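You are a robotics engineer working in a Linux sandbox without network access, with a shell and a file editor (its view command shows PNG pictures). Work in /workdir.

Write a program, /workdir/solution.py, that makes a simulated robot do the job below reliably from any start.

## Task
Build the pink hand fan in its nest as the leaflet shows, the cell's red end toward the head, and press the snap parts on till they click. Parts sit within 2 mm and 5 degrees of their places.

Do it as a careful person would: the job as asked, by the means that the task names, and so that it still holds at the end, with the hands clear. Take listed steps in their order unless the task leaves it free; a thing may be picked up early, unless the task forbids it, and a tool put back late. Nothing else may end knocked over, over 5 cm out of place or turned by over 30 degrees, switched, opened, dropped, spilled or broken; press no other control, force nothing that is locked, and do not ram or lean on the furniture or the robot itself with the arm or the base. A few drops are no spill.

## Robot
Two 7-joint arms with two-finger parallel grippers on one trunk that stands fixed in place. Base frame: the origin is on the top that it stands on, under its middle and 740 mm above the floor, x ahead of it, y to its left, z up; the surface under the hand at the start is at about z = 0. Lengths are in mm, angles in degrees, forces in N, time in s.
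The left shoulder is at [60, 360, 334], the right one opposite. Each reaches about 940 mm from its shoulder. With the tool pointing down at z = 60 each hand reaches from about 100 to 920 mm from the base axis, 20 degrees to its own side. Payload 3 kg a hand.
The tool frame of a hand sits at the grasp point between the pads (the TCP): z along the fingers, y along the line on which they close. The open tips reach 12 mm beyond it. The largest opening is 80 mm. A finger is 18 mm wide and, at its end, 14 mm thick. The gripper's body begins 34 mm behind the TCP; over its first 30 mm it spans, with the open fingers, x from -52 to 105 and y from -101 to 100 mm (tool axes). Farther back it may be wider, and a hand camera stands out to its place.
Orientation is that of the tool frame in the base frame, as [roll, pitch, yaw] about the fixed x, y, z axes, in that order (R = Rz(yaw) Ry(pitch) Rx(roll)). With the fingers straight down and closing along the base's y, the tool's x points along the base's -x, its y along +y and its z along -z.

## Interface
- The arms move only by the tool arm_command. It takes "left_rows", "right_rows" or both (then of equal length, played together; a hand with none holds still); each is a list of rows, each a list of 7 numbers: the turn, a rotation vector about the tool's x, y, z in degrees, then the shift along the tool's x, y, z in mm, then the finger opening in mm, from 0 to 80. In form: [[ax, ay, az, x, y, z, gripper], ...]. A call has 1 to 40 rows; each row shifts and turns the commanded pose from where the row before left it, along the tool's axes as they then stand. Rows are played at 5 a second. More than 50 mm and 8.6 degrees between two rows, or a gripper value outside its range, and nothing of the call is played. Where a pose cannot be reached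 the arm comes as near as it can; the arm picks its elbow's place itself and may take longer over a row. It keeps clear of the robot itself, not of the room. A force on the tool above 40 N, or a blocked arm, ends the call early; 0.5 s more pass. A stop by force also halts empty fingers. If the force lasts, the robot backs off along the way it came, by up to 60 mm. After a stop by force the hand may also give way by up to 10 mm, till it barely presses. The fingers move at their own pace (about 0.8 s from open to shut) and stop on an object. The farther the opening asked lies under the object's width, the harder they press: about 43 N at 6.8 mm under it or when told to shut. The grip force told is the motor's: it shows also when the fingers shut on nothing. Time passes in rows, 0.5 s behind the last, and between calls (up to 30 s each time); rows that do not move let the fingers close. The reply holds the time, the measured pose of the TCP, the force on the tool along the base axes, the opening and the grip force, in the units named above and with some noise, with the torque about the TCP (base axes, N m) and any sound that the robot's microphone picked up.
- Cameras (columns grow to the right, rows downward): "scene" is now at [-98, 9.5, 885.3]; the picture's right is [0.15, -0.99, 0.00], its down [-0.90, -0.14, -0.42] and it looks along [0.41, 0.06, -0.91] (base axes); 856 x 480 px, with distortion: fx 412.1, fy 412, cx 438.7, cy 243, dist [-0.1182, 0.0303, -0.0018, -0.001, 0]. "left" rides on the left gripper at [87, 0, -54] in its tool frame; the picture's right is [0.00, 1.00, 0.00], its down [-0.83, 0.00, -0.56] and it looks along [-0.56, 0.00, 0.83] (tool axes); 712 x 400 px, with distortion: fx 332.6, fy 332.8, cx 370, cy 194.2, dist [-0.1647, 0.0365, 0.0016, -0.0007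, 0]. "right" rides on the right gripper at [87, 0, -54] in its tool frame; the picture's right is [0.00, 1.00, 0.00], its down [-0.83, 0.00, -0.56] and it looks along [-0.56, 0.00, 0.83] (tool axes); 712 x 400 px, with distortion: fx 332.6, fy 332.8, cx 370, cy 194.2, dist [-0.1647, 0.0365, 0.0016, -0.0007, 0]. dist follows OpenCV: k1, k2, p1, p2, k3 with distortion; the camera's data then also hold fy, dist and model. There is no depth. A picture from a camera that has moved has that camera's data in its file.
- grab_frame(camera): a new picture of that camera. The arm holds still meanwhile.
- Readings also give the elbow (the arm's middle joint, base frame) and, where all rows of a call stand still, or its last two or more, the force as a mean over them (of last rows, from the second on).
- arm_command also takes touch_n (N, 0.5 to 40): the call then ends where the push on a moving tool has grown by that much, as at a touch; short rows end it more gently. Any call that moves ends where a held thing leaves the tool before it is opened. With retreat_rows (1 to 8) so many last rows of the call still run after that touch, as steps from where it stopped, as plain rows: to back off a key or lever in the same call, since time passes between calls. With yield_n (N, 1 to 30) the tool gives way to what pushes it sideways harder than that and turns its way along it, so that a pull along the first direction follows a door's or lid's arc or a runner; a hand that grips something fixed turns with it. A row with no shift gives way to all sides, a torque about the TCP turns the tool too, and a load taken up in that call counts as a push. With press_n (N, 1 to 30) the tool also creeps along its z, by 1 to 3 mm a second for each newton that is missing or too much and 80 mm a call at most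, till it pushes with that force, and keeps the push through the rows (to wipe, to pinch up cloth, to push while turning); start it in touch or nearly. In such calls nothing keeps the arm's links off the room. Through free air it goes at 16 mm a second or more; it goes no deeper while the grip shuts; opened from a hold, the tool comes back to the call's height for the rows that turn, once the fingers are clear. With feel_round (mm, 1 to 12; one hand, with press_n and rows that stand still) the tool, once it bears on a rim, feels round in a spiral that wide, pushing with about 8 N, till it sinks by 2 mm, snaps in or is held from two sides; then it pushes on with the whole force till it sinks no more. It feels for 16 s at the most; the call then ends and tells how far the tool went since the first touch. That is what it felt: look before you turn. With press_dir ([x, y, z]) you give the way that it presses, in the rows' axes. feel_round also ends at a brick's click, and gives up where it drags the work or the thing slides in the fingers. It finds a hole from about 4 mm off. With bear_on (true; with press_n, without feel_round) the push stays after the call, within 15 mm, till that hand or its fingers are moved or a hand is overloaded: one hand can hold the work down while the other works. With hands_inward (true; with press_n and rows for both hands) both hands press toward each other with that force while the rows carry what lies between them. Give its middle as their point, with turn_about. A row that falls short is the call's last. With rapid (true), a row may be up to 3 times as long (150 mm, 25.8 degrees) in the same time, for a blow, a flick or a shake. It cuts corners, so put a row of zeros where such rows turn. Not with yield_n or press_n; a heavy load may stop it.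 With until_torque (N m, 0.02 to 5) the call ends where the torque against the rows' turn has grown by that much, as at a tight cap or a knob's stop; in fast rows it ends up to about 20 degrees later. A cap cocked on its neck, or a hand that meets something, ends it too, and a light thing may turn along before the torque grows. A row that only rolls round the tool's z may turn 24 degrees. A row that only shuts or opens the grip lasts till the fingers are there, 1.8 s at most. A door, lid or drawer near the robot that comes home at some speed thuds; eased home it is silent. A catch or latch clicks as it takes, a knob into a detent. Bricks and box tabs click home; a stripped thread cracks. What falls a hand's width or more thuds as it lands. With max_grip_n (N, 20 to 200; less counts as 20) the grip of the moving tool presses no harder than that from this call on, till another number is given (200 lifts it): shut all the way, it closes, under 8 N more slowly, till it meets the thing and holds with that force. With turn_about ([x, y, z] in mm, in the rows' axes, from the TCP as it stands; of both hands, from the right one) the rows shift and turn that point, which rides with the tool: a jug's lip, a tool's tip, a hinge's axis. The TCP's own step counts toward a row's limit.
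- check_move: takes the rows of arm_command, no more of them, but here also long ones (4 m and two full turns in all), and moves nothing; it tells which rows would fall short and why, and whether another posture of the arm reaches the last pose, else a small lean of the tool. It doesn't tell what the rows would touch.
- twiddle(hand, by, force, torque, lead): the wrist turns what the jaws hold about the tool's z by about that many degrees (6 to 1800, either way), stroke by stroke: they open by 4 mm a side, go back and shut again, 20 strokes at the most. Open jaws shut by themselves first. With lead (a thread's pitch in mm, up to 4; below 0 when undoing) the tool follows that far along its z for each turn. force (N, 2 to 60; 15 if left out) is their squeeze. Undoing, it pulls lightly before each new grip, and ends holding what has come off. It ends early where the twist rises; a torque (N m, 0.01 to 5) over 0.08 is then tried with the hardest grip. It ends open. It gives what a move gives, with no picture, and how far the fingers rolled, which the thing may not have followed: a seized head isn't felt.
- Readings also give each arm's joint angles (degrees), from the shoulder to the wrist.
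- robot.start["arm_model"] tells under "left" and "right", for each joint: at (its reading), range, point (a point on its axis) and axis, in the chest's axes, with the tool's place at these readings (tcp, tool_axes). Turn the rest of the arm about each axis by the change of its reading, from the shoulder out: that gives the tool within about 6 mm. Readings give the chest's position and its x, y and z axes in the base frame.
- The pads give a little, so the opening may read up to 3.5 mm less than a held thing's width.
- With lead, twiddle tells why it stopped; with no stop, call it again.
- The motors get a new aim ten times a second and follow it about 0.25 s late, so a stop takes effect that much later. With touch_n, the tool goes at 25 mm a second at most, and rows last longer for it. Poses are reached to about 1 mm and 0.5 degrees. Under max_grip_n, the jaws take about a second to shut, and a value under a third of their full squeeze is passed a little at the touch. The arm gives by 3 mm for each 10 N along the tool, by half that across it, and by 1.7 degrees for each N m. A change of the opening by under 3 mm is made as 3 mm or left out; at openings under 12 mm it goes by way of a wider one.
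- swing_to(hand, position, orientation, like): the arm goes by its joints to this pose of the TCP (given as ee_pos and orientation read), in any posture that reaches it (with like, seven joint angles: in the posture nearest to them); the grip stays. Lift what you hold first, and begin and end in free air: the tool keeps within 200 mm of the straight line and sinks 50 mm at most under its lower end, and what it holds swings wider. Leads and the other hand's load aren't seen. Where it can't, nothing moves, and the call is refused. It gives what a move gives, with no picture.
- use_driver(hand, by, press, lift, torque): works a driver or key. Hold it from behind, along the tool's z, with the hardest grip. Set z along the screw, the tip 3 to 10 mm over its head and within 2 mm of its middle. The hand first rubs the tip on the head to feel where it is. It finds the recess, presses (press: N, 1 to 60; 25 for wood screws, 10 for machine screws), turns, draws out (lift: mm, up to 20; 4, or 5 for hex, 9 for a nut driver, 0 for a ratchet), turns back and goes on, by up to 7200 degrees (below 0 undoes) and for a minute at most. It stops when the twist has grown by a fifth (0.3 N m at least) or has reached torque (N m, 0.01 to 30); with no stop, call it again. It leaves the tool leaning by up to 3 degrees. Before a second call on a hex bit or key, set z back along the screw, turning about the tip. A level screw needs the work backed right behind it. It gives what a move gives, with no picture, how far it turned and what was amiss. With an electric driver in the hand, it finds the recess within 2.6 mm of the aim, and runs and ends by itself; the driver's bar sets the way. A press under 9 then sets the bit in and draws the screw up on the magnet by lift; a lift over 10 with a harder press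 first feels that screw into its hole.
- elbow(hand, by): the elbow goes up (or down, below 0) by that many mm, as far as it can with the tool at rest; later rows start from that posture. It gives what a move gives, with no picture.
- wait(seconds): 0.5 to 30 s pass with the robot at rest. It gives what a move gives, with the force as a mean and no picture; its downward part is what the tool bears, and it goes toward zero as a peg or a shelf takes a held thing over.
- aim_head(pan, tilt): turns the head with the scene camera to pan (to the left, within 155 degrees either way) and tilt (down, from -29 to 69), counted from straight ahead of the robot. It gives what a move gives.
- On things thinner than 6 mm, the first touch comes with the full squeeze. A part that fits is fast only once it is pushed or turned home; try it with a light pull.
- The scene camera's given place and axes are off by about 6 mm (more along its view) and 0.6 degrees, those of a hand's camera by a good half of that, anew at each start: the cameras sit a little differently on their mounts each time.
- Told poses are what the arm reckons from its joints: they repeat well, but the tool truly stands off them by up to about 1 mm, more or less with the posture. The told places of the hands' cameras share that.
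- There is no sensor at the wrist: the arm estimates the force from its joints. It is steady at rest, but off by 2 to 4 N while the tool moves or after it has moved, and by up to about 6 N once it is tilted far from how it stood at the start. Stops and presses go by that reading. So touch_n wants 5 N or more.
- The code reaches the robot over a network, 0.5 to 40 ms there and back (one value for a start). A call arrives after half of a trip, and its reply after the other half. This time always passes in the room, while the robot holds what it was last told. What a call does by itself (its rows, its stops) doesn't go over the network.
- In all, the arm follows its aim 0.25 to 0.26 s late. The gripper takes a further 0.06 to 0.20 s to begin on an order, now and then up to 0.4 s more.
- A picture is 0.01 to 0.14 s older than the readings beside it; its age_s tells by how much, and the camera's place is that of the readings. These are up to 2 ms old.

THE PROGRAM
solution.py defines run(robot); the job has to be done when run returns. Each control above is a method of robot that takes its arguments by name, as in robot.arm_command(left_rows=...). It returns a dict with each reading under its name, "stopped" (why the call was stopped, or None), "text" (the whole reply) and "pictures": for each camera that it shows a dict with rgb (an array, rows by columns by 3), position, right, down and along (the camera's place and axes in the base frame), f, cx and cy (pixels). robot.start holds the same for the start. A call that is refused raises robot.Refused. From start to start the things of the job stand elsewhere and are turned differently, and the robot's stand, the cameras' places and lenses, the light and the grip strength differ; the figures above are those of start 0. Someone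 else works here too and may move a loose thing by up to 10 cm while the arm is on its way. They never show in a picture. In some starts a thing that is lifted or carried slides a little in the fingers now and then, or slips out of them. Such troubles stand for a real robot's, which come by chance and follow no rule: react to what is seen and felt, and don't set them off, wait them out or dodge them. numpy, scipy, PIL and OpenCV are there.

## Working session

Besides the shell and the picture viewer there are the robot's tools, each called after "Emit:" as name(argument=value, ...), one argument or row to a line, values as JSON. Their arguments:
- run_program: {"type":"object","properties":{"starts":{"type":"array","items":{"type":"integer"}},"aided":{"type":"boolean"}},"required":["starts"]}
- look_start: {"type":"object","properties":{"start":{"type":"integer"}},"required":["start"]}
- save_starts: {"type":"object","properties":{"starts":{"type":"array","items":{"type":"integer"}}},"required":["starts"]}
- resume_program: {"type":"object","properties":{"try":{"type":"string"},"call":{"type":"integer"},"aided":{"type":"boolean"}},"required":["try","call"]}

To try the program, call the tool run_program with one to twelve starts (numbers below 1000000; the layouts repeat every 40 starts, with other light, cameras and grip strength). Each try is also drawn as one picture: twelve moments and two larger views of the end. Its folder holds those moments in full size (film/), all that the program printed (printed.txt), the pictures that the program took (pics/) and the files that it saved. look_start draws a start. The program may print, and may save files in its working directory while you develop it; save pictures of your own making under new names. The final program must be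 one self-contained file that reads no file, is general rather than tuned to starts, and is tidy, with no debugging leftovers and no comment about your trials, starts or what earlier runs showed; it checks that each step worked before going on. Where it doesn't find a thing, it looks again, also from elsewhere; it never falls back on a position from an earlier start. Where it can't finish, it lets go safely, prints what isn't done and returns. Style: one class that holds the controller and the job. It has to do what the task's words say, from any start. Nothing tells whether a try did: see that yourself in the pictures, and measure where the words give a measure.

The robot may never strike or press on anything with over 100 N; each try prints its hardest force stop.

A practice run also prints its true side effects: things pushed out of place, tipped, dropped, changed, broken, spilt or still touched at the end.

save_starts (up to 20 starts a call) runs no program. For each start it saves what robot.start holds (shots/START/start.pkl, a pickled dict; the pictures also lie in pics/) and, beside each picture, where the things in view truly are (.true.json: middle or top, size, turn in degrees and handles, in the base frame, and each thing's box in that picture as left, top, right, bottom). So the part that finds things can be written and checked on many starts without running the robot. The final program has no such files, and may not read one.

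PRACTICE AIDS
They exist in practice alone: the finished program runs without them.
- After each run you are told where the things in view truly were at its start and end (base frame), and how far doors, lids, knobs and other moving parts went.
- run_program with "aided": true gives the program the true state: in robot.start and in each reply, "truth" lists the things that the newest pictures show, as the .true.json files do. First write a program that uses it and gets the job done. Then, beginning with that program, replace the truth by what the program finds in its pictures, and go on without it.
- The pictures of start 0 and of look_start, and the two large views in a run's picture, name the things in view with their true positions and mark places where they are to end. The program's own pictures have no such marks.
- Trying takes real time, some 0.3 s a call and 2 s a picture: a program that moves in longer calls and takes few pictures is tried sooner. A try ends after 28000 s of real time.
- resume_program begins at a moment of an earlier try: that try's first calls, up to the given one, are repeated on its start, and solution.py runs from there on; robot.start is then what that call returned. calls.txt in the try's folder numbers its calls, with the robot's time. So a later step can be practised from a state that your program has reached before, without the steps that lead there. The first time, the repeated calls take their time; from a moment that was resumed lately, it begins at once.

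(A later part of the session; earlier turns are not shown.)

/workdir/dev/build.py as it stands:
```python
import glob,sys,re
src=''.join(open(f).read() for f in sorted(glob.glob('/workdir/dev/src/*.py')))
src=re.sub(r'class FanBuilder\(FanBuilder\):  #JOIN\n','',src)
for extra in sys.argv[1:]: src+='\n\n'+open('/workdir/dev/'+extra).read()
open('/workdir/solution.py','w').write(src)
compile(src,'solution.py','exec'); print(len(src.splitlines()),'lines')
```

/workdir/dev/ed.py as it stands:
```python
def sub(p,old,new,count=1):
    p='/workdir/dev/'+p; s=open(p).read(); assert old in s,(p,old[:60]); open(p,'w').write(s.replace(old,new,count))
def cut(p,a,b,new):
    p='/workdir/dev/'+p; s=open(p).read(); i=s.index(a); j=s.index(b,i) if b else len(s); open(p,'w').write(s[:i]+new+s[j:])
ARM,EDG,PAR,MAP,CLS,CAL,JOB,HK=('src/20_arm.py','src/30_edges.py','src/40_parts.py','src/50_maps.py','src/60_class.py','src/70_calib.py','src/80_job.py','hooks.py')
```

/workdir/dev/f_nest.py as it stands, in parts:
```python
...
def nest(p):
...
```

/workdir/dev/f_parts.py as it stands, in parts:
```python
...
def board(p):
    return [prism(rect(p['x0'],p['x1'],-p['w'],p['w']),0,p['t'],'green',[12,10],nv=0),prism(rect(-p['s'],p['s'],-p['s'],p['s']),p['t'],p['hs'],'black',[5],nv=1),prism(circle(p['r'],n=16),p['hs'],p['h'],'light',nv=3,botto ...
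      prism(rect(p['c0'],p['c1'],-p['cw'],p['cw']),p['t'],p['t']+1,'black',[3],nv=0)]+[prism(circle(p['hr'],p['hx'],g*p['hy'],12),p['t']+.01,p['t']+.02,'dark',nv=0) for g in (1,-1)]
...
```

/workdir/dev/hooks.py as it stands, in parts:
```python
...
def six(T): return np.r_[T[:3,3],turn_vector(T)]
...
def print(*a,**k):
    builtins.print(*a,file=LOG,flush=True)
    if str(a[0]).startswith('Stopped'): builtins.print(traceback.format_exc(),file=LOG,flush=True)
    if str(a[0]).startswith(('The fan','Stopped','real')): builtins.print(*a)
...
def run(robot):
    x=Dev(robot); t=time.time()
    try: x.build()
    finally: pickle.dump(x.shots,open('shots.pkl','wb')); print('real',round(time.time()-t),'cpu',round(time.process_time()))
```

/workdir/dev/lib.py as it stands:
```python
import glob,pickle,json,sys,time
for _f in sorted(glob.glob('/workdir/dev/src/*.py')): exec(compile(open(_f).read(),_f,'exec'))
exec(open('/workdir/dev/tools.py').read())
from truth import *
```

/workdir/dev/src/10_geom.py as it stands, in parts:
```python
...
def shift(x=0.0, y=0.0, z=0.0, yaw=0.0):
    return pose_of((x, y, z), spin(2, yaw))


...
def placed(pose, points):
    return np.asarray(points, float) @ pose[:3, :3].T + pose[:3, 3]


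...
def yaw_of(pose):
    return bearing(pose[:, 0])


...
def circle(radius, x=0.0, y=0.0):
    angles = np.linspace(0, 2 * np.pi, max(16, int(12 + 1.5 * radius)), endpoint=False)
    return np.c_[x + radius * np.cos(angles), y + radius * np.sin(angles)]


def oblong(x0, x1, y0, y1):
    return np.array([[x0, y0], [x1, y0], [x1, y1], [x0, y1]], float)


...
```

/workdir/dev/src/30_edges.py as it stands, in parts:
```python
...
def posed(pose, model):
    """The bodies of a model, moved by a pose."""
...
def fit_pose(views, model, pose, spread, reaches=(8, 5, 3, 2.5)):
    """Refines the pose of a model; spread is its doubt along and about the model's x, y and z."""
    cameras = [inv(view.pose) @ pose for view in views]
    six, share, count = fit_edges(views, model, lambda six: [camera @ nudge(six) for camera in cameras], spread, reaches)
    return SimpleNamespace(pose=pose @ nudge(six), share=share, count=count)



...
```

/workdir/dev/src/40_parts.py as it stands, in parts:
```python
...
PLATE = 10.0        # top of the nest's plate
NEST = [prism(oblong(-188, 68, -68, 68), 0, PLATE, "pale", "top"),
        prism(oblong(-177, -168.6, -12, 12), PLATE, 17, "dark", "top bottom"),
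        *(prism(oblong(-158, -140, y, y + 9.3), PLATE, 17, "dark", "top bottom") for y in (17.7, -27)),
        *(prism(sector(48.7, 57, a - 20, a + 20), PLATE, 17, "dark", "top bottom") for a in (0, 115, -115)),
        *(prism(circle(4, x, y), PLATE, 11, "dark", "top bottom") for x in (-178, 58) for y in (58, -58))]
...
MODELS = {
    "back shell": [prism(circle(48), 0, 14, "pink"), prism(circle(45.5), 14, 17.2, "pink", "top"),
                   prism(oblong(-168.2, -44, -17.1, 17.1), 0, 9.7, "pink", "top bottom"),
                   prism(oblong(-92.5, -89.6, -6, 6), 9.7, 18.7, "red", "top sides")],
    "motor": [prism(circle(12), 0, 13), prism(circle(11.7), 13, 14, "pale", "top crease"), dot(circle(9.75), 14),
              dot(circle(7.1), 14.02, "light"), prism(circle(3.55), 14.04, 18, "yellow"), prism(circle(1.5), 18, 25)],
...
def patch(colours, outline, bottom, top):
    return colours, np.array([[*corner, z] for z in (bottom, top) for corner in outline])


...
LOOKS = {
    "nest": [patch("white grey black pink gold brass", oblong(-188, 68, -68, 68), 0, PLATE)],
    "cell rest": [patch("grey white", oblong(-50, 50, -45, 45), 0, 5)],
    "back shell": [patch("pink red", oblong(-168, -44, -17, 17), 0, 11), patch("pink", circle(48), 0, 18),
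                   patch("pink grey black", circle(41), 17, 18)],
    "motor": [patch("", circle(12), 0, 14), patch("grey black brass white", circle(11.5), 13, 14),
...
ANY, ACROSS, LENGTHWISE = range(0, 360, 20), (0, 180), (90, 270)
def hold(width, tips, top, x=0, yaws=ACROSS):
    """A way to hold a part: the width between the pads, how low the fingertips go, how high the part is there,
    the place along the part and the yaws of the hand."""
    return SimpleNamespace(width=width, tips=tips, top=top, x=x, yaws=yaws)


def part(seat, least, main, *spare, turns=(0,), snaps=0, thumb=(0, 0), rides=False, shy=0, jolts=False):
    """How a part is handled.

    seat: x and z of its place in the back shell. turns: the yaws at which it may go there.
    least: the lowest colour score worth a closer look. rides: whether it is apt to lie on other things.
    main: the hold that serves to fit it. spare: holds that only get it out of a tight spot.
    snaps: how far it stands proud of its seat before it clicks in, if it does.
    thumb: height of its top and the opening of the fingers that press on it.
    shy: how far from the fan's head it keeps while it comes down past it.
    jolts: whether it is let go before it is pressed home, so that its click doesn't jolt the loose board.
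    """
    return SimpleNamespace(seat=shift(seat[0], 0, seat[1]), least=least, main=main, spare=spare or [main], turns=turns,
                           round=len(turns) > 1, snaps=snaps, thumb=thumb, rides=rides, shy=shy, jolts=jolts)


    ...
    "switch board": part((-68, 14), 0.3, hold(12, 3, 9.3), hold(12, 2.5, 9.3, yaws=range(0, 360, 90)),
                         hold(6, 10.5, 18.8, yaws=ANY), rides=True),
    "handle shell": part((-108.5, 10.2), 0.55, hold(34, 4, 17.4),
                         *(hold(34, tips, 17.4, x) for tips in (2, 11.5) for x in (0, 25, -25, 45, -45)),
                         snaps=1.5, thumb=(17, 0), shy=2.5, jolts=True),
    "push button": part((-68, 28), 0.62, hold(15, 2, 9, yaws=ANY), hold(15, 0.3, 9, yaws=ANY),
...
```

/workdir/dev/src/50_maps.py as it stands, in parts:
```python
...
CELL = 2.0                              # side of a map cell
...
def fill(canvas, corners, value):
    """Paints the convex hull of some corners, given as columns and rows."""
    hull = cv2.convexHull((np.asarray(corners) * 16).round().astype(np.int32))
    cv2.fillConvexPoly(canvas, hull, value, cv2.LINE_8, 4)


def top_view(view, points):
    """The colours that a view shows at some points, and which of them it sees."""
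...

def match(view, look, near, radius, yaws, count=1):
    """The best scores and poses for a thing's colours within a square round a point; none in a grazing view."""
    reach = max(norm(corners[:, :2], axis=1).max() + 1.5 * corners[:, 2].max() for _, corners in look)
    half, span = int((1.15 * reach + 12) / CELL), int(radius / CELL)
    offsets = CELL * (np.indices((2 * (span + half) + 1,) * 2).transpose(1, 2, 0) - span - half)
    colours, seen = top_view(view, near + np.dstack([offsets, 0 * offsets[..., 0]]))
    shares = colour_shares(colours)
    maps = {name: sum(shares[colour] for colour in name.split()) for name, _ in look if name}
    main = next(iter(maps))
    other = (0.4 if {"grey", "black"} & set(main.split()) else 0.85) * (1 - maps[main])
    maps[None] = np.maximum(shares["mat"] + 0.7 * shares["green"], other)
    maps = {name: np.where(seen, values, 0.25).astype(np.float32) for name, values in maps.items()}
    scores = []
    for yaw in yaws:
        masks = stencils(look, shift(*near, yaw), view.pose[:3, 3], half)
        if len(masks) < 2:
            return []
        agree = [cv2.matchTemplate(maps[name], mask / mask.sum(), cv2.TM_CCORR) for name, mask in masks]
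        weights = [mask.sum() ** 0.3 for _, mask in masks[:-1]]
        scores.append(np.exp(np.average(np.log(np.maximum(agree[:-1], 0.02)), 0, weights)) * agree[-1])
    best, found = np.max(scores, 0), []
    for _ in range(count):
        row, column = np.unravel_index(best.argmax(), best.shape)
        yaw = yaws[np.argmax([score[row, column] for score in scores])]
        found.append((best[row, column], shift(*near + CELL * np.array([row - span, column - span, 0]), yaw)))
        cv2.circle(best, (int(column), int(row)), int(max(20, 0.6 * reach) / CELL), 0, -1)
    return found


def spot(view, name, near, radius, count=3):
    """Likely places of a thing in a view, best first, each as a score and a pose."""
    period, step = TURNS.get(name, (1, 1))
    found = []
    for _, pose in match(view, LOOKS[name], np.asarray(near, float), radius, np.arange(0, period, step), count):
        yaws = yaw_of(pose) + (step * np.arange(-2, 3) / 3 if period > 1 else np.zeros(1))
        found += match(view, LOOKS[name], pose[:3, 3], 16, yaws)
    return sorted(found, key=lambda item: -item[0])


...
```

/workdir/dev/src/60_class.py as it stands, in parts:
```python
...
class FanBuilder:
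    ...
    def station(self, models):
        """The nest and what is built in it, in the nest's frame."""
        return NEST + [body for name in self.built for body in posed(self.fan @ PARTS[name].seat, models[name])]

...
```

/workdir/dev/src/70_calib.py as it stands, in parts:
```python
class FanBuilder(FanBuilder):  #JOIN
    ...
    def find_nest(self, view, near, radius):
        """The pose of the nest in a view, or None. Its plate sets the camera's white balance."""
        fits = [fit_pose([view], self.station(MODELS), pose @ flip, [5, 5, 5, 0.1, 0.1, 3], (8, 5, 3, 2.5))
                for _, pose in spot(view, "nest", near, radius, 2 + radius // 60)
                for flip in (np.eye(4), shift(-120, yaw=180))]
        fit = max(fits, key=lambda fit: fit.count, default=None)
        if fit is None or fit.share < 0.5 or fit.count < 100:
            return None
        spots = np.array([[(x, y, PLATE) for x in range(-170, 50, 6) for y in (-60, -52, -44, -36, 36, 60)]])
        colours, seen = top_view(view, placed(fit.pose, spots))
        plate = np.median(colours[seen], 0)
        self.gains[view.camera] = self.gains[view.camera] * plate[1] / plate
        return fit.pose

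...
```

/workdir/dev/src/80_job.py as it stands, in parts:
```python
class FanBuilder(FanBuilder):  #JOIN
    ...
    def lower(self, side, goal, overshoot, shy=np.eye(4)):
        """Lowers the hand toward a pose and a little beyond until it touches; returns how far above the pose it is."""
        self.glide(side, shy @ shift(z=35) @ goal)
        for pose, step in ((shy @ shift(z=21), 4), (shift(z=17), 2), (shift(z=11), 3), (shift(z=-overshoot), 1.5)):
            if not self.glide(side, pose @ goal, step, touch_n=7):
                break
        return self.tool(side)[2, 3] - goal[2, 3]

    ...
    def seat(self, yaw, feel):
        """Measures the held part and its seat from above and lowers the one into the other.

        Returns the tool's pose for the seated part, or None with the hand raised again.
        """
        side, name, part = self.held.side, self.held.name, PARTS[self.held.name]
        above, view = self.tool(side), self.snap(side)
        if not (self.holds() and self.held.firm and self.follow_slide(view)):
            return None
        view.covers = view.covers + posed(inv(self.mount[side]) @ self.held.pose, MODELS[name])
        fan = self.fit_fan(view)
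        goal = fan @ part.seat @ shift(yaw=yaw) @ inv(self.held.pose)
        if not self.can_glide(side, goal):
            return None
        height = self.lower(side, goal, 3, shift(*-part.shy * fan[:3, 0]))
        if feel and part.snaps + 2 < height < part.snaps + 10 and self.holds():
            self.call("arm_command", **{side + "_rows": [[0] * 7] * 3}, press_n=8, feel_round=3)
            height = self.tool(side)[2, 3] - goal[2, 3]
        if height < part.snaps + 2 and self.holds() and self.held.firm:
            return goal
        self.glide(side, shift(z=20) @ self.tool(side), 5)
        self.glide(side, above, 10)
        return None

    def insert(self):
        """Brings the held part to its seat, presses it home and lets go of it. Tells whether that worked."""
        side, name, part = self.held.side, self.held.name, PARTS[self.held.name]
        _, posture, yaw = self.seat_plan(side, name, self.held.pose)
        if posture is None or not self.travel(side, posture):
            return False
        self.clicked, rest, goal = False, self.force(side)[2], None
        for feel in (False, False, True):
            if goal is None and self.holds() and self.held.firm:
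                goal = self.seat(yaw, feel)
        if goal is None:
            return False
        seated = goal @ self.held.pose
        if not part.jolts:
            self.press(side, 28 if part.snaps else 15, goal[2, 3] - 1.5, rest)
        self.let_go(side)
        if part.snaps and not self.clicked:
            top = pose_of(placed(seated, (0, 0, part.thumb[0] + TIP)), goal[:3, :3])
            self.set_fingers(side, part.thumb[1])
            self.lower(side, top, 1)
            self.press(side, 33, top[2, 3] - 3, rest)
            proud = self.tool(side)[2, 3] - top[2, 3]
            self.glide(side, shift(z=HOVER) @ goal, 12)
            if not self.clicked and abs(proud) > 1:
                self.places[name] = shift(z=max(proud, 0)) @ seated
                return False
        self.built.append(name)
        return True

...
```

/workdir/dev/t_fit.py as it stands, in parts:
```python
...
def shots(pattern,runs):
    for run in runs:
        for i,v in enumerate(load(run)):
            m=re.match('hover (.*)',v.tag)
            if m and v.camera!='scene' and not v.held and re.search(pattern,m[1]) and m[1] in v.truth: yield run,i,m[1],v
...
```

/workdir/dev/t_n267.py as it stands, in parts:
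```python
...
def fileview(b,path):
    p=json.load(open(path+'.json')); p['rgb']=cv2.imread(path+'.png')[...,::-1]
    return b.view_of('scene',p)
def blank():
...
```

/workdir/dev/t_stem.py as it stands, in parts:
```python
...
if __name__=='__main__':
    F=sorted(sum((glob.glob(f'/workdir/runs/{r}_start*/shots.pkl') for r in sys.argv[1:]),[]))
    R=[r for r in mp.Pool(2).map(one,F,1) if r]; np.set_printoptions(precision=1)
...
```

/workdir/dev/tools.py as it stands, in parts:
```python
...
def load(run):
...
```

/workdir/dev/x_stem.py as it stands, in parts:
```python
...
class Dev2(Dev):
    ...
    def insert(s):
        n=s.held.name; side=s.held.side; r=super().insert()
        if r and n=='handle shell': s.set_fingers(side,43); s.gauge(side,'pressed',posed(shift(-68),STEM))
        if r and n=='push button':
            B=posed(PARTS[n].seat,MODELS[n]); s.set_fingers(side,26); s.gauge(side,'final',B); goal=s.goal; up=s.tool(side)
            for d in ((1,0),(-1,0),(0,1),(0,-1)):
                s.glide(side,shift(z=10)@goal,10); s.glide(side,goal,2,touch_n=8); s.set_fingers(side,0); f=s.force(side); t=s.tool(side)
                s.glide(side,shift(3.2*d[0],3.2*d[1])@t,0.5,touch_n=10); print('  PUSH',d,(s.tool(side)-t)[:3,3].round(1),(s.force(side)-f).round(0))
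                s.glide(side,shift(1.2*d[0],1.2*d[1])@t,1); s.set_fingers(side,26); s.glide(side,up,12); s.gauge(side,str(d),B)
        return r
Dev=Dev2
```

```bash
cd /workdir/dev; grep -n '"nest"' src/40_parts.py | head; sed -n 1,94p src/40_parts.py | cut -c1-200; cat t_nrank.py
```

```text
82:    "nest": [patch("white grey black pink gold brass", oblong(-188, 68, -68, 68), 0, PLATE)],
102:TURNS = {"nest": (360, 10), "cell rest": (180, 10), "back shell": (360, 8), "rotor": (60, 10), "cell": (360, 15),

# ---------------------------------------------------------------- the nest and the parts

PLATE = 10.0        # top of the nest's plate
NEST = [prism(oblong(-188, 68, -68, 68), 0, PLATE, "pale", "top"),
        prism(oblong(-177, -168.6, -12, 12), PLATE, 17, "dark", "top bottom"),
        *(prism(oblong(-158, -140, y, y + 9.3), PLATE, 17, "dark", "top bottom") for y in (17.7, -27)),
        *(prism(sector(48.7, 57, a - 20, a + 20), PLATE, 17, "dark", "top bottom") for a in (0, 115, -115)),
        *(prism(circle(4, x, y), PLATE, 11, "dark", "top bottom") for x in (-178, 58) for y in (58, -58))]
BLADE = np.array([(11.5, -5.9), (25.4, -11.6), (36.9, -11.5), (40.5, -4.6), (40.3, 8.7), (36.2, 13.4), (11.7, 3.5)])


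def dot(outline, height, tint="dark"):
    """A flat mark or a hole in a top face."""
    return prism(outline, height, height + 0.02, tint, "top bottom")


# Each model has its origin at its underside and, where it has a direction, +x toward the fan's head.
MODELS = {
    "back shell": [prism(circle(48), 0, 14, "pink"), prism(circle(45.5), 14, 17.2, "pink", "top"),
                   prism(oblong(-168.2, -44, -17.1, 17.1), 0, 9.7, "pink", "top bottom"),
                   prism(oblong(-92.5, -89.6, -6, 6), 9.7, 18.7, "red", "top sides")],
    "motor": [prism(circle(12), 0, 13), prism(circle(11.7), 13, 14, "pale", "top crease"), dot(circle(9.75), 14),
              dot(circle(7.1), 14.02, "light"), prism(circle(3.55), 14.04, 18, "yellow"), prism(circle(1.5), 18, 25)],
    "clamp ring": [prism(circle(16.7), 0, 10, "black", "top crease"), dot(circle(7.75), 10)],
    "rotor": [prism(circle(12.5), 0, 14, "yellow", "top crease"),
              *(prism(BLADE, -0.5, 0.5, "yellow", "top bottom", shift(z=4.1, yaw=a) @ turn(0, 16.5))
                for a in range(38, 360, 60))],
    "front guard": [prism(circle(48.1), 0.3, 23.1, "light", "top bottom sides crease"),
                    prism(circle(13.85), 24, 32, "pale", "top crease")],
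    "badge": [prism(circle(17.2), 0, 10.2, "yellow", "top crease")],
    "cell": posed(shift(z=9) @ turn(1, 90), [prism(circle(9), -32.3, 22.3, "blue"), prism(circle(9), 22.3, 31.4, "red"),
                                             prism(circle(9), 31.4, 32.5, "blue", "face")]),
    "switch board": [prism(oblong(-20, 12, -12, 12), 0, 1.6, "green", "top bottom"),
                     prism(oblong(-6, 6, -6, 6), 1.6, 9.3, "black"), prism(circle(3), 9.3, 18.8, "light", "top sides"),
                     prism(oblong(-18, -12.4, -3, 3), 1.6, 2.6, "black", "top bottom"),
                     *(dot(circle(2, -15, y)[::2], 1.6) for y in (7.5, -7.5))],
    "handle shell": [prism(oblong(-59.3, 59.3, -17.1, 17.1), 0, 17.4, "pink"), dot(circle(4.5, 40.5), 17.4)],
    "push button": [prism(circle(7.5), 0.4, 8, "light", "bottom sides"), prism(circle(7.15), 8, 9, "light", "top")],
}


def grounded(pose, model):
    """A pose, raised or lowered until the model rests on the mat."""
    return shift(z=-min(placed(pose, body.corners)[:, 2].min() for body in model)) @ pose


def topples(model, *turns, mark=None, look=None, plain=1.0):
    """What is known of a part that lies on its side or upside down.

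    model: the part as it looks from any side. turns: axes and angles of the ways in which it can rest.
    mark: an outline that only its top or only its underside has. look: its colours, where they are not its top's.
    plain: the share of its outline that stands out; the rest mirrors the mat.
    """
    rests = [grounded(turn(*way), model) for way in ((1, 0), *turns)]
    return SimpleNamespace(model=model, rests=rests, mark=mark, look=look, plain=plain)


def patch(colours, outline, bottom, top):
    return colours, np.array([[*corner, z] for z in (bottom, top) for corner in outline])


# The parts that can topple when they slip from a hand.
TOPPLES = {
    "motor": topples([prism(circle(12), 0, 14, "pale"), *MODELS["motor"][2:5], prism(circle(1.5), 18, 25, "pale", "sides")],
                     (1, 90), mark=MODELS["motor"][3], look=[patch("white grey black brass", circle(10), 8, 18)], plain=0.75),
    "clamp ring": topples([prism(circle(16.9), 0, 10, "black")], (1, 90), mark=dot(circle(13.3), 0)),
    "badge": topples([prism(circle(17.7), 0, 10, "yellow")], (1, 90), mark=dot(circle(14.3), 0)),
    "switch board": topples(MODELS["switch board"] + [dot(circle(2, -15, y)[::2], -0.02) for y in (7.5, -7.5)],
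                            (1, 118), (1, -135), (0, 118), (0, -118), look=[patch("green", circle(9), 6, 12)]),
    "handle shell": topples(MODELS["handle shell"], (1, 90), (1, -90), (1, 180), mark=dot(oblong(-57.6, 57.6, -15.2, 15.2), 0)),
    "push button": topples([prism(circle(7.5), 0.3, 8.6, "light")], (1, 90), mark=dot(circle(4.2), 0)),
}


def is_toppled(pose):
    return bool(tilt_of(pose) > 65)


# What each thing looks like: patches of colour, painted in turn. A patch without a colour may have any.
LOOKS = {
    "nest": [patch("white grey black pink gold brass", oblong(-188, 68, -68, 68), 0, PLATE)],
    "cell rest": [patch("grey white", oblong(-50, 50, -45, 45), 0, 5)],
    "back shell": [patch("pink red", oblong(-168, -44, -17, 17), 0, 11), patch("pink", circle(48), 0, 18),
                   patch("pink grey black", circle(41), 17, 18)],
    "motor": [patch("", circle(12), 0, 14), patch("grey black brass white", circle(11.5), 13, 14),
              patch("grey black brass", circle(10), 13, 14), patch("", circle(7), 14, 15),
              patch("brass gold yellow", circle(4), 14, 17)],
    "clamp ring": [patch("black", circle(17), 0, 10), patch("mat black", circle(9), 9, 10)],
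    "rotor": [("yellow gold brass", body.corners) for body in MODELS["rotor"]],
    "front guard": [patch("white grey", circle(48), 0, 23), patch("white grey black", circle(44), 22, 23),
                    patch("white", circle(14), 24, 32)],
    "badge": [patch("", circle(18), 0, 10), patch("gold brass", circle(17.5), 9, 10)],
    "cell": [("blue", MODELS["cell"][0].corners), ("red pink", MODELS["cell"][1].corners),
from t_n267 import *
import os
import multiprocessing as mp
def one(f):
    b=blank(); v=fileview(b,f[:-4])
    L=match(v,LOOKS['nest'],np.array((380,150,0.)),420,np.arange(0,360,10),8)
    out=[]
    for s,pose in L:
        p=match(v,LOOKS['nest'],pose[:3,3],16,yaw_of(pose)+10*np.arange(-2,3)/3)[0][1]
        x=max((fit_pose([v], NEST, p @ flip, [5, 5, 5, 0.1, 0.1, 3], (8, 5, 3, 2.5)) for flip in (np.eye(4), shift(-120, yaw=180))),key=lambda x:x.count)
        out.append((float(s),float(x.share),int(x.count),x.pose))
    return f,out
if __name__=='__main__':
    F=sorted(glob.glob('/workdir/runs/*/pics/000_scene.png')+glob.glob('/workdir/shots/*/pics/000_scene.png'))
    seen={}
    for f in F:
        k=f.split('/')[3].split('start')[-1]
        if os.path.exists(f[:-4]+'.json'): seen.setdefault(k,f)
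    R=mp.Pool(2).map(one,list(seen.values()),1)
    worst=0
    for f,out in R:
        i=int(np.argmax([o[2] for o in out])); s,sh,c,p=out[i]
        others=[o for o in out if norm(o[3][:2,3]-p[:2,3])>30]
        fs=max(o[1] for o in others); worst=max(worst,fs)
        if i>0 or sh<0.75 or fs>0.4 or abs(yaw_of(p))>3: print(f.split('/')[3],'rank',i,round(s,2),round(sh,2),c,p[:2,3].round(),round(yaw_of(p)),'false',round(fs,2),round(max(o[0] for o in others),2))
    print(len(R),worst)
```

```bash
cd /workdir/dev; cat > /tmp/e.py <<'E'
from ed import *
sub(PAR,'shy=0, jolts=False):','shy=0, gentle=False):')
sub(PAR,"    jolts: whether it is let go before it is pressed home, so that its click doesn't jolt the loose board.","    gentle: whether it is let go without a push, which could wedge the switch board on its pegs.")
sub(PAR,'shy=shy, jolts=jolts)','shy=shy, gentle=gentle)')
sub(PAR,'shy=2.5, jolts=True)','shy=2.5, gentle=True)')
sub(PAR,'hold(6, 10.5, 18.8, yaws=ANY), rides=True)','hold(6, 10.5, 18.8, yaws=ANY), rides=True, gentle=True)')
sub(JOB,'if not part.jolts:','if not part.gentle:')
sub(JOB,'self.lower(side, goal, 3, shift(*-part.shy','self.lower(side, goal, 0 if part.gentle else 3, shift(*-part.shy')
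E
./ee; cat t_n267.py | head -20; cat > t_tmp.py <<'E'
from t_n267 import *
for f in sorted(glob.glob('/workdir/runs/042_start1041/pics/*scene.png')):
    b=blank(); v=fileview(b,f[:-4]); T=shift(313,430)
    col,seen=top_view(v,placed(shift(413,430),np.array([[(0,-50,10.),(-100,-50,10),(0,-150,0)]]))); print(f[-14:],col.round())
    for s,pose in spot(v,'nest',(380,150,0),420,9):
        x=max((fit_pose([v], NEST, pose @ flip, [5, 5, 5, 0.1, 0.1, 3], (8, 5, 3, 2.5)) for flip in (np.eye(4), shift(-120, yaw=180))),key=lambda x:x.count)
        if norm(placed(pose,(-60,0,0))-(353,430,0))<90: print('  ',round(s,2),pose[:2,3],round(yaw_of(pose)),'->',round(x.share,2),x.count,x.pose[:3,3],round(yaw_of(x.pose)))
    x=fit_pose([v], NEST, shift(413,430), [5, 5, 5, 0.1, 0.1, 3], (8, 5, 3, 2.5)); print('   true',round(x.share,2),x.count,x.pose[:3,3])
E
python t_tmp.py
```

```text
from lib import *
def fileview(b,path):
    p=json.load(open(path+'.json')); p['rgb']=cv2.imread(path+'.png')[...,::-1]
    return b.view_of('scene',p)
def blank():
    b=FanBuilder.__new__(FanBuilder); b.gains={'scene':np.ones(3)}; b.mount={'scene':np.eye(4)}; b.built=[]; b.fan=shift(z=PLATE); return b
if __name__=='__main__':
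    ims=[]
    for f in sorted(glob.glob('/workdir/runs/036_start267/pics/*scene.png')):
        b=blank(); v=fileview(b,f[:-4])
        L=spot(v,'nest',(380,150,0),420,4)
        print(f[-14:],[(round(float(s),2),p[:2,3].round().tolist(),round(yaw_of(p))) for s,p in L])
        for s,pose in L[:3]:
            print('    ',[(round(x.share,2),x.count) for x in [fit_pose([v], NEST, pose @ flip, [5, 5, 5, 0.1, 0.1, 3], (8, 5, 3, 2.5)) for flip in (np.eye(4), shift(-120, yaw=180))]])
        c,seen=top_view(v,placed(shift(413,430),np.array([[(x,y,PLATE) for x in range(-170,50,6) for y in (-60,-52,-44,-36,36,60)]]))); print('   plate',np.median(c[seen],0) if seen.any() else None, np.median(v.rgb[is_mat(v.rgb)],0))
        ims.append(crop(v,(353,430,0),250,400,1.0))
    sheet(ims,3)
/000_scene.png [[[212. 201. 179.]
  [223. 210. 189.]
  [ 27.  88.  79.]]]
   true 0.76 287 [407.04 440.44   5.53]
/005_scene.png [[[207. 196. 178.]
  [209. 202. 182.]
  [ 27.  84.  76.]]]
   true 0.77 292 [411.73 441.24   8.18]
/010_scene.png [[[223. 214. 193.]
  [220. 208. 187.]
  [ 28.  87.  77.]]]
   true 0.74 281 [408.21 440.82   6.3 ]
/015_scene.png [[[211. 196. 178.]
  [215. 207. 184.]
  [ 34.  91.  83.]]]
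   true 0.75 284 [414.54 439.69   9.95]
/020_scene.png [[[215. 204. 183.]
  [226. 212. 189.]
  [ 33.  84.  77.]]]
   true 0.74 278 [405.12 439.34   3.7 ]
```

```bash
cd /workdir/dev; cat > t_nest.py <<'E'
from t_n267 import *
import os,time
import multiprocessing as mp
HEAD=[patch("white grey pink gold brass", circle(44), 9, PLATE), patch("white grey pink gold brass", oblong(-5,66,-66,66), 9, PLATE),
      *(("black grey", b.corners) for b in NEST[4:7])]
FULL=LOOKS['nest']+[("black grey", b.corners) for b in NEST[1:7]]
def leads(v,look,step,n):
    return match(v,look,np.array((380,150,0.)),420,np.arange(0,360,step),n)
def one(f):
    b=blank(); v=fileview(b,f[:-4]); out=[]
    for look,step in ((LOOKS['nest'],10),(FULL,10),(FULL,6)):
        t=time.time(); L=leads(v,look,step,9); t=time.time()-t; r=None
        for i,(s,pose) in enumerate(L):
            p=match(v,look,pose[:3,3],16,yaw_of(pose)+step*np.arange(-2,3)/3)[0][1]
            x=max((fit_pose([v], NEST, p @ flip, [5, 5, 5, 0.1, 0.1, 3], (8, 5, 3, 2.5)) for flip in (np.eye(4), shift(-120, yaw=180))),key=lambda x:x.count)
            if x.share>.5 and x.count>100: r=i; break
        out.append((r,round(float(s/max(L[1 if r==0 else 0][0],1e-6)),2)))
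    return f,out
if __name__=='__main__':
    F=sorted(glob.glob('/workdir/runs/042_start1041/pics/*scene.png')+glob.glob('/workdir/runs/036_start267/pics/*scene.png'))
    if sys.argv[1:]:
        seen={}
        for f in sorted(glob.glob('/workdir/runs/*/pics/000_scene.png')+glob.glob('/workdir/shots/*/pics/000_scene.png')):
            k=f.split('/')[3].split('start')[-1]
            if os.path.exists(f[:-4]+'.json') and int(k)%40 in eval(sys.argv[1]): seen.setdefault(k,f)
        F=list(seen.values())
    for f,out in mp.Pool(2).map(one,F,1):
        if not sys.argv[1:] or any(o[0]!=0 or o[1]<1.15 for o in out): print(f[14:],out)
    print(len(F))
E
time python t_nest.py
```

```text
036_start267/pics/000_scene.png [(2, 0.97), (None, 0.63), (None, 0.62)]
036_start267/pics/004_scene.png [(4, 0.95), (None, 0.71), (None, 0.7)]
036_start267/pics/008_scene.png [(2, 0.97), (None, 0.66), (None, 0.66)]
036_start267/pics/013_scene.png [(4, 0.96), (None, 0.73), (None, 0.72)]
036_start267/pics/018_scene.png [(2, 0.96), (7, 0.73), (None, 0.7)]
036_start267/pics/023_scene.png [(7, 0.77), (8, 0.7), (6, 0.72)]
042_start1041/pics/000_scene.png [(None, 0.79), (None, 0.65), (None, 0.65)]
042_start1041/pics/005_scene.png [(None, 0.8), (None, 0.68), (None, 0.67)]
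042_start1041/pics/010_scene.png [(None, 0.79), (None, 0.63), (None, 0.64)]
042_start1041/pics/015_scene.png [(None, 0.83), (7, 0.67), (6, 0.67)]
042_start1041/pics/020_scene.png [(None, 0.78), (None, 0.65), (None, 0.66)]
11
real	0m41.812s
user	1m12.836s
sys	0m1.453s
```

```bash
cd /workdir/dev; python - <<'E'
s=open('t_nest.py').read()
s=s.replace('''FULL=LOOKS['nest']+[("black grey", b.corners) for b in NEST[1:7]]''','''FULL=[patch("white", oblong(-188, 68, -68, 68), 0, PLATE)]+[("black grey brass", b.corners) for b in NEST[1:7]]
HALF=[patch("", oblong(-188, 68, -68, 68), 0, PLATE),patch("white", oblong(-120, 68, -68, 68), 0, PLATE)]+[("black grey brass", b.corners) for b in NEST[4:7]]
WHITE=FULL[:1]''')
s=s.replace("((LOOKS['nest'],10),(FULL,10),(FULL,6))","((WHITE,10),(FULL,10),(FULL,6))")
open('t_nest.py','w').write(s)
E
time python t_nest.py
```

```text
036_start267/pics/000_scene.png [(6, 0.64), (1, 0.99), (1, 0.98)]
036_start267/pics/004_scene.png [(8, 0.58), (1, 0.93), (1, 0.93)]
036_start267/pics/008_scene.png [(6, 0.63), (1, 0.98), (1, 0.97)]
036_start267/pics/013_scene.png [(4, 0.86), (0, 1.15), (0, 1.15)]
036_start267/pics/018_scene.png [(None, 0.59), (1, 0.93), (1, 0.92)]
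036_start267/pics/023_scene.png [(None, 0.62), (None, 0.86), (None, 0.85)]
042_start1041/pics/000_scene.png [(1, 0.98), (0, 1.1), (0, 1.11)]
042_start1041/pics/005_scene.png [(1, 0.96), (0, 1.11), (0, 1.1)]
042_start1041/pics/010_scene.png [(0, 1.01), (0, 1.12), (0, 1.12)]
042_start1041/pics/015_scene.png [(0, 1.08), (0, 1.27), (0, 1.27)]
042_start1041/pics/020_scene.png [(2, 0.96), (0, 1.17), (0, 1.16)]
11
real	0m27.074s
user	0m50.098s
sys	0m1.289s
```

```bash
cd /workdir/dev; cat > t_nest2.py <<'E'
from t_n267 import *
import os,time
import multiprocessing as mp
def detail(picture):
    return np.clip(cv2.GaussianBlur(picture, None, 1) - cv2.GaussianBlur(picture, None, 4), -25, 25)
def nest_leads(view, near, radius, count):
    half, span = 75, int(radius / CELL)
    offsets = CELL * (np.indices((2 * (span + half) + 1,) * 2).transpose(1, 2, 0) - span - half)
    colours, seen = top_view(view, near + np.dstack([offsets, np.full(offsets.shape[:2], PLATE)]))
    picture, yaws, scores = detail(colours[..., 0]) * seen, np.arange(0, 360, 4), []
    for yaw in yaws:
        pattern = np.full((2 * half + 1,) * 2, 30, np.float32)
        for body in posed(shift(yaw=yaw) @ shift(60), NEST):
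            fill(pattern, body.corners[:, 1::-1] / CELL + half, 200 if body.corners[0, 2] < 1 else 50)
        pattern = detail(pattern)
        scores.append(cv2.matchTemplate(picture, pattern / (pattern ** 2).sum(), cv2.TM_CCORR))
    best, found = np.max(scores, 0), []
    for _ in range(count):
        row, column = np.unravel_index(best.argmax(), best.shape)
        yaw = yaws[np.argmax([score[row, column] for score in scores])]
        found.append((best[row, column], shift(*near + CELL * np.array([row - span, column - span, 0]), yaw) @ shift(60)))
        cv2.circle(best, (int(column), int(row)), 15, 0, -1)
    return found
def one(f):
    b=blank(); v=fileview(b,f[:-4]); t=time.time(); L=nest_leads(v,np.array((380,150,0.)),420,4); t=time.time()-t; r=None
    for i,(s,p) in enumerate(L):
        X=[fit_pose([v], NEST, p @ flip, [5, 5, 5, 0.1, 0.1, 3], (8, 5, 3, 2.5)) for flip in (np.eye(4), shift(-120, yaw=180))]; x=max(X,key=lambda x:x.count)
        if x.share>.5 and x.count>100: r=i; break
    return f,(r,round(float(s),2),round(float(s/L[1 if r==0 else 0][0]),2),x is X[0],round(x.share,2),round(t,1))
if __name__=='__main__':
    F=sorted(glob.glob('/workdir/runs/042_start1041/pics/*scene.png')+glob.glob('/workdir/runs/036_start267/pics/*scene.png'))
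    if sys.argv[1:]:
        seen={}
        for f in sorted(glob.glob('/workdir/runs/*/pics/000_scene.png')+glob.glob('/workdir/shots/*/pics/000_scene.png')):
            k=f.split('/')[3].split('start')[-1]
            if os.path.exists(f[:-4]+'.json'): seen.setdefault(k,f)
        F=list(seen.values())
    R=mp.Pool(2).map(one,F,1)
    for f,o in R:
        if not sys.argv[1:] or o[0]!=0 or o[2]<1.3 or not o[3]: print(f[14:],o)
    print(len(F),min(o[1] for f,o in R))
E
time python t_nest2.py; time python t_nest2.py all
```

```text
036_start267/pics/000_scene.png (0, 0.58, 1.8, True, np.float64(0.89), 0.4)
036_start267/pics/004_scene.png (0, 0.56, 1.79, True, np.float64(0.85), 0.4)
036_start267/pics/008_scene.png (0, 0.58, 1.83, True, np.float64(0.88), 0.4)
036_start267/pics/013_scene.png (0, 0.61, 1.85, True, np.float64(0.91), 0.4)
036_start267/pics/018_scene.png (0, 0.55, 1.7, True, np.float64(0.84), 0.4)
036_start267/pics/023_scene.png (0, 0.38, 1.18, True, np.float64(0.85), 0.4)
042_start1041/pics/000_scene.png (0, 0.59, 1.66, True, np.float64(0.76), 0.4)
042_start1041/pics/005_scene.png (0, 0.59, 1.67, True, np.float64(0.75), 0.4)
042_start1041/pics/010_scene.png (0, 0.6, 1.68, True, np.float64(0.74), 0.4)
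042_start1041/pics/015_scene.png (0, 0.61, 1.74, True, np.float64(0.75), 0.4)
042_start1041/pics/020_scene.png (0, 0.56, 1.58, True, np.float64(0.74), 0.4)
11 0.38
191 0.55
real	0m3.468s
user	0m5.708s
sys	0m0.372s

real	0m47.126s
user	1m27.779s
sys	0m5.058s
```

```bash
cd /workdir/dev; cat > /tmp/e.py <<'E'
from ed import *
sub(PAR,'''    "nest": [patch("white grey black pink gold brass", oblong(-188, 68, -68, 68), 0, PLATE)],
''','')
sub(PAR,'''TURNS = {"nest": (360, 10), "cell rest": (180, 10), "back shell": (360, 8), "rotor": (60, 10), "cell": (360, 15),
         "switch board": (360, 20), "handle shell": (180, 10)}''','''TURNS = {"cell rest": (180, 10), "back shell": (360, 8), "rotor": (60, 10), "cell": (360, 15), "switch board": (360, 20),
         "handle shell": (180, 10)}''')
sub(MAP,'''def match(view,''','''def square(near, half):
    """The points of a map that reaches so many cells to each side of a point."""
    offsets = CELL * (np.indices((2 * half + 1,) * 2).transpose(1, 2, 0) - half)
    return near + np.dstack([offsets, 0 * offsets[..., 0]])


def peaks(scores, yaws, points, count, apart):
    """The best scores and poses, some way apart, in maps of scores at some points, one map for each yaw."""
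    best, found = np.max(scores, 0), []
    for _ in range(count):
        row, column = np.unravel_index(best.argmax(), best.shape)
        yaw = yaws[np.argmax([score[row, column] for score in scores])]
        found.append((best[row, column], shift(*points[row, column], yaw)))
        cv2.circle(best, (int(column), int(row)), int(apart / CELL), 0, -1)
    return found


def match(view,''')
sub(MAP,'''    offsets = CELL * (np.indices((2 * (span + half) + 1,) * 2).transpose(1, 2, 0) - span - half)
    colours, seen = top_view(view, near + np.dstack([offsets, 0 * offsets[..., 0]]))
''','''    colours, seen = top_view(view, square(near, span + half))
''')
cut(MAP,'''    best, found = np.max(scores, 0), []
    for _ in range(count):
        row, column = np.unravel_index(best.argmax(), best.shape)
        yaw = yaws[np.argmax([score[row, column] for score in scores])]
        found.append((best[row, column], shift(*near + CELL''','def spot(','''    return peaks(scores, yaws, square(near, span), count, max(20, 0.6 * reach))


def spot_nest(view, near, radius):
    """Likely poses of the nest in a view, by the pattern of its pale plate and dark blocks."""
    def detail(picture):
        return np.clip(cv2.GaussianBlur(picture, None, 1) - cv2.GaussianBlur(picture, None, 4), -25, 25)

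    half, span, yaws, scores = 105, int(radius / CELL), range(0, 360, 3), []
    colours, seen = top_view(view, square(near, span + half) + (0, 0, PLATE))
    picture = detail(colours[..., 0]) * seen
    for yaw in yaws:
        pattern = np.full((2 * half + 1,) * 2, 30, np.float32)
        for i, body in enumerate(posed(shift(yaw=yaw), NEST)):
            fill(pattern, body.corners[:, 1::-1] / CELL + half, 50 if i else 200)
        scores.append(cv2.matchTemplate(picture, detail(pattern), cv2.TM_CCORR))
    return [pose for _, pose in peaks(scores, yaws, square(near, span), 4, 30)]


''')
sub(CAL,'''        fits = [fit_pose([view], self.station(MODELS), pose @ flip, [5, 5, 5, 0.1, 0.1, 3], (8, 5, 3, 2.5))
                for _, pose in spot(view, "nest", near, radius, 2 + radius // 60)
                for flip in (np.eye(4), shift(-120, yaw=180))]
        fit = max(fits, key=lambda fit: fit.count, default=None)
        if fit is None or fit.share < 0.5 or fit.count < 100:''','''        fit = max((fit_pose([view], self.station(MODELS), pose, [5, 5, 5, 0.1, 0.1, 3], (8, 5, 3, 2.5))
                   for pose in spot_nest(view, near, radius)), key=lambda fit: fit.count)
        if fit.share < 0.5 or fit.count < 100:''')
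E
./ee; cat > t_nest.py <<'E'
"""t_nest.py RUNS: find_nest on start pictures, survey shots and first hand views"""
from t_n267 import *
import multiprocessing as mp
def one(f):
    out=[]; S=load(f.split('/')[3]); prev=None
    for v in S:
        if v.camera=='scene' or (v.tag=='nest' and v.camera!=prev):
            b=blank(); b.built=v.built; b.fan=v.fan; b.gains={v.camera:np.ones(3)}
            if v.nest is None: continue
            p=b.find_nest(v,v.nest[:3,3],50); e=None if p is None else six(inv(v.nest)@p)[[0,1,2,5]].round()
            out.append(e is not None and norm(e[:2])<22 and abs(e[3])<3)
            if not out[-1]: print(f[14:28],v.camera,v.tag,len(v.built),e)
        prev=v.camera
    b=blank(); v=fileview(b,f.replace('shots.pkl','pics/000_scene')); p=b.find_nest(v,(380,150,0),420)
    if p is None or abs(yaw_of(p))>3: print(f,'START',p)
    return out
if __name__=='__main__':
    F=sorted(sum((glob.glob(f'/workdir/runs/{r}_start*/shots.pkl') for r in sys.argv[1:]),[]))
    R=sum(mp.Pool(2).map(one,F,1),[]); print(sum(R),len(R))
E
time python t_nest.py 036 037 038 041 042 033 032
```

```text
283 283
real	2m2.249s
user	3m48.267s
sys	0m9.344s
```

```bash
cd /workdir/dev; python - <<'E'
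s=open('x_stem.py').read()
a=s.index("            for d in ((1,0)"); b=s.index("        return r\nDev")
open('x_stem.py','w').write(s[:a]+s[b:])
E
python build.py hooks.py x_stem.py; cp -r src ../keep/src_043
```

```text
1900 lines
```

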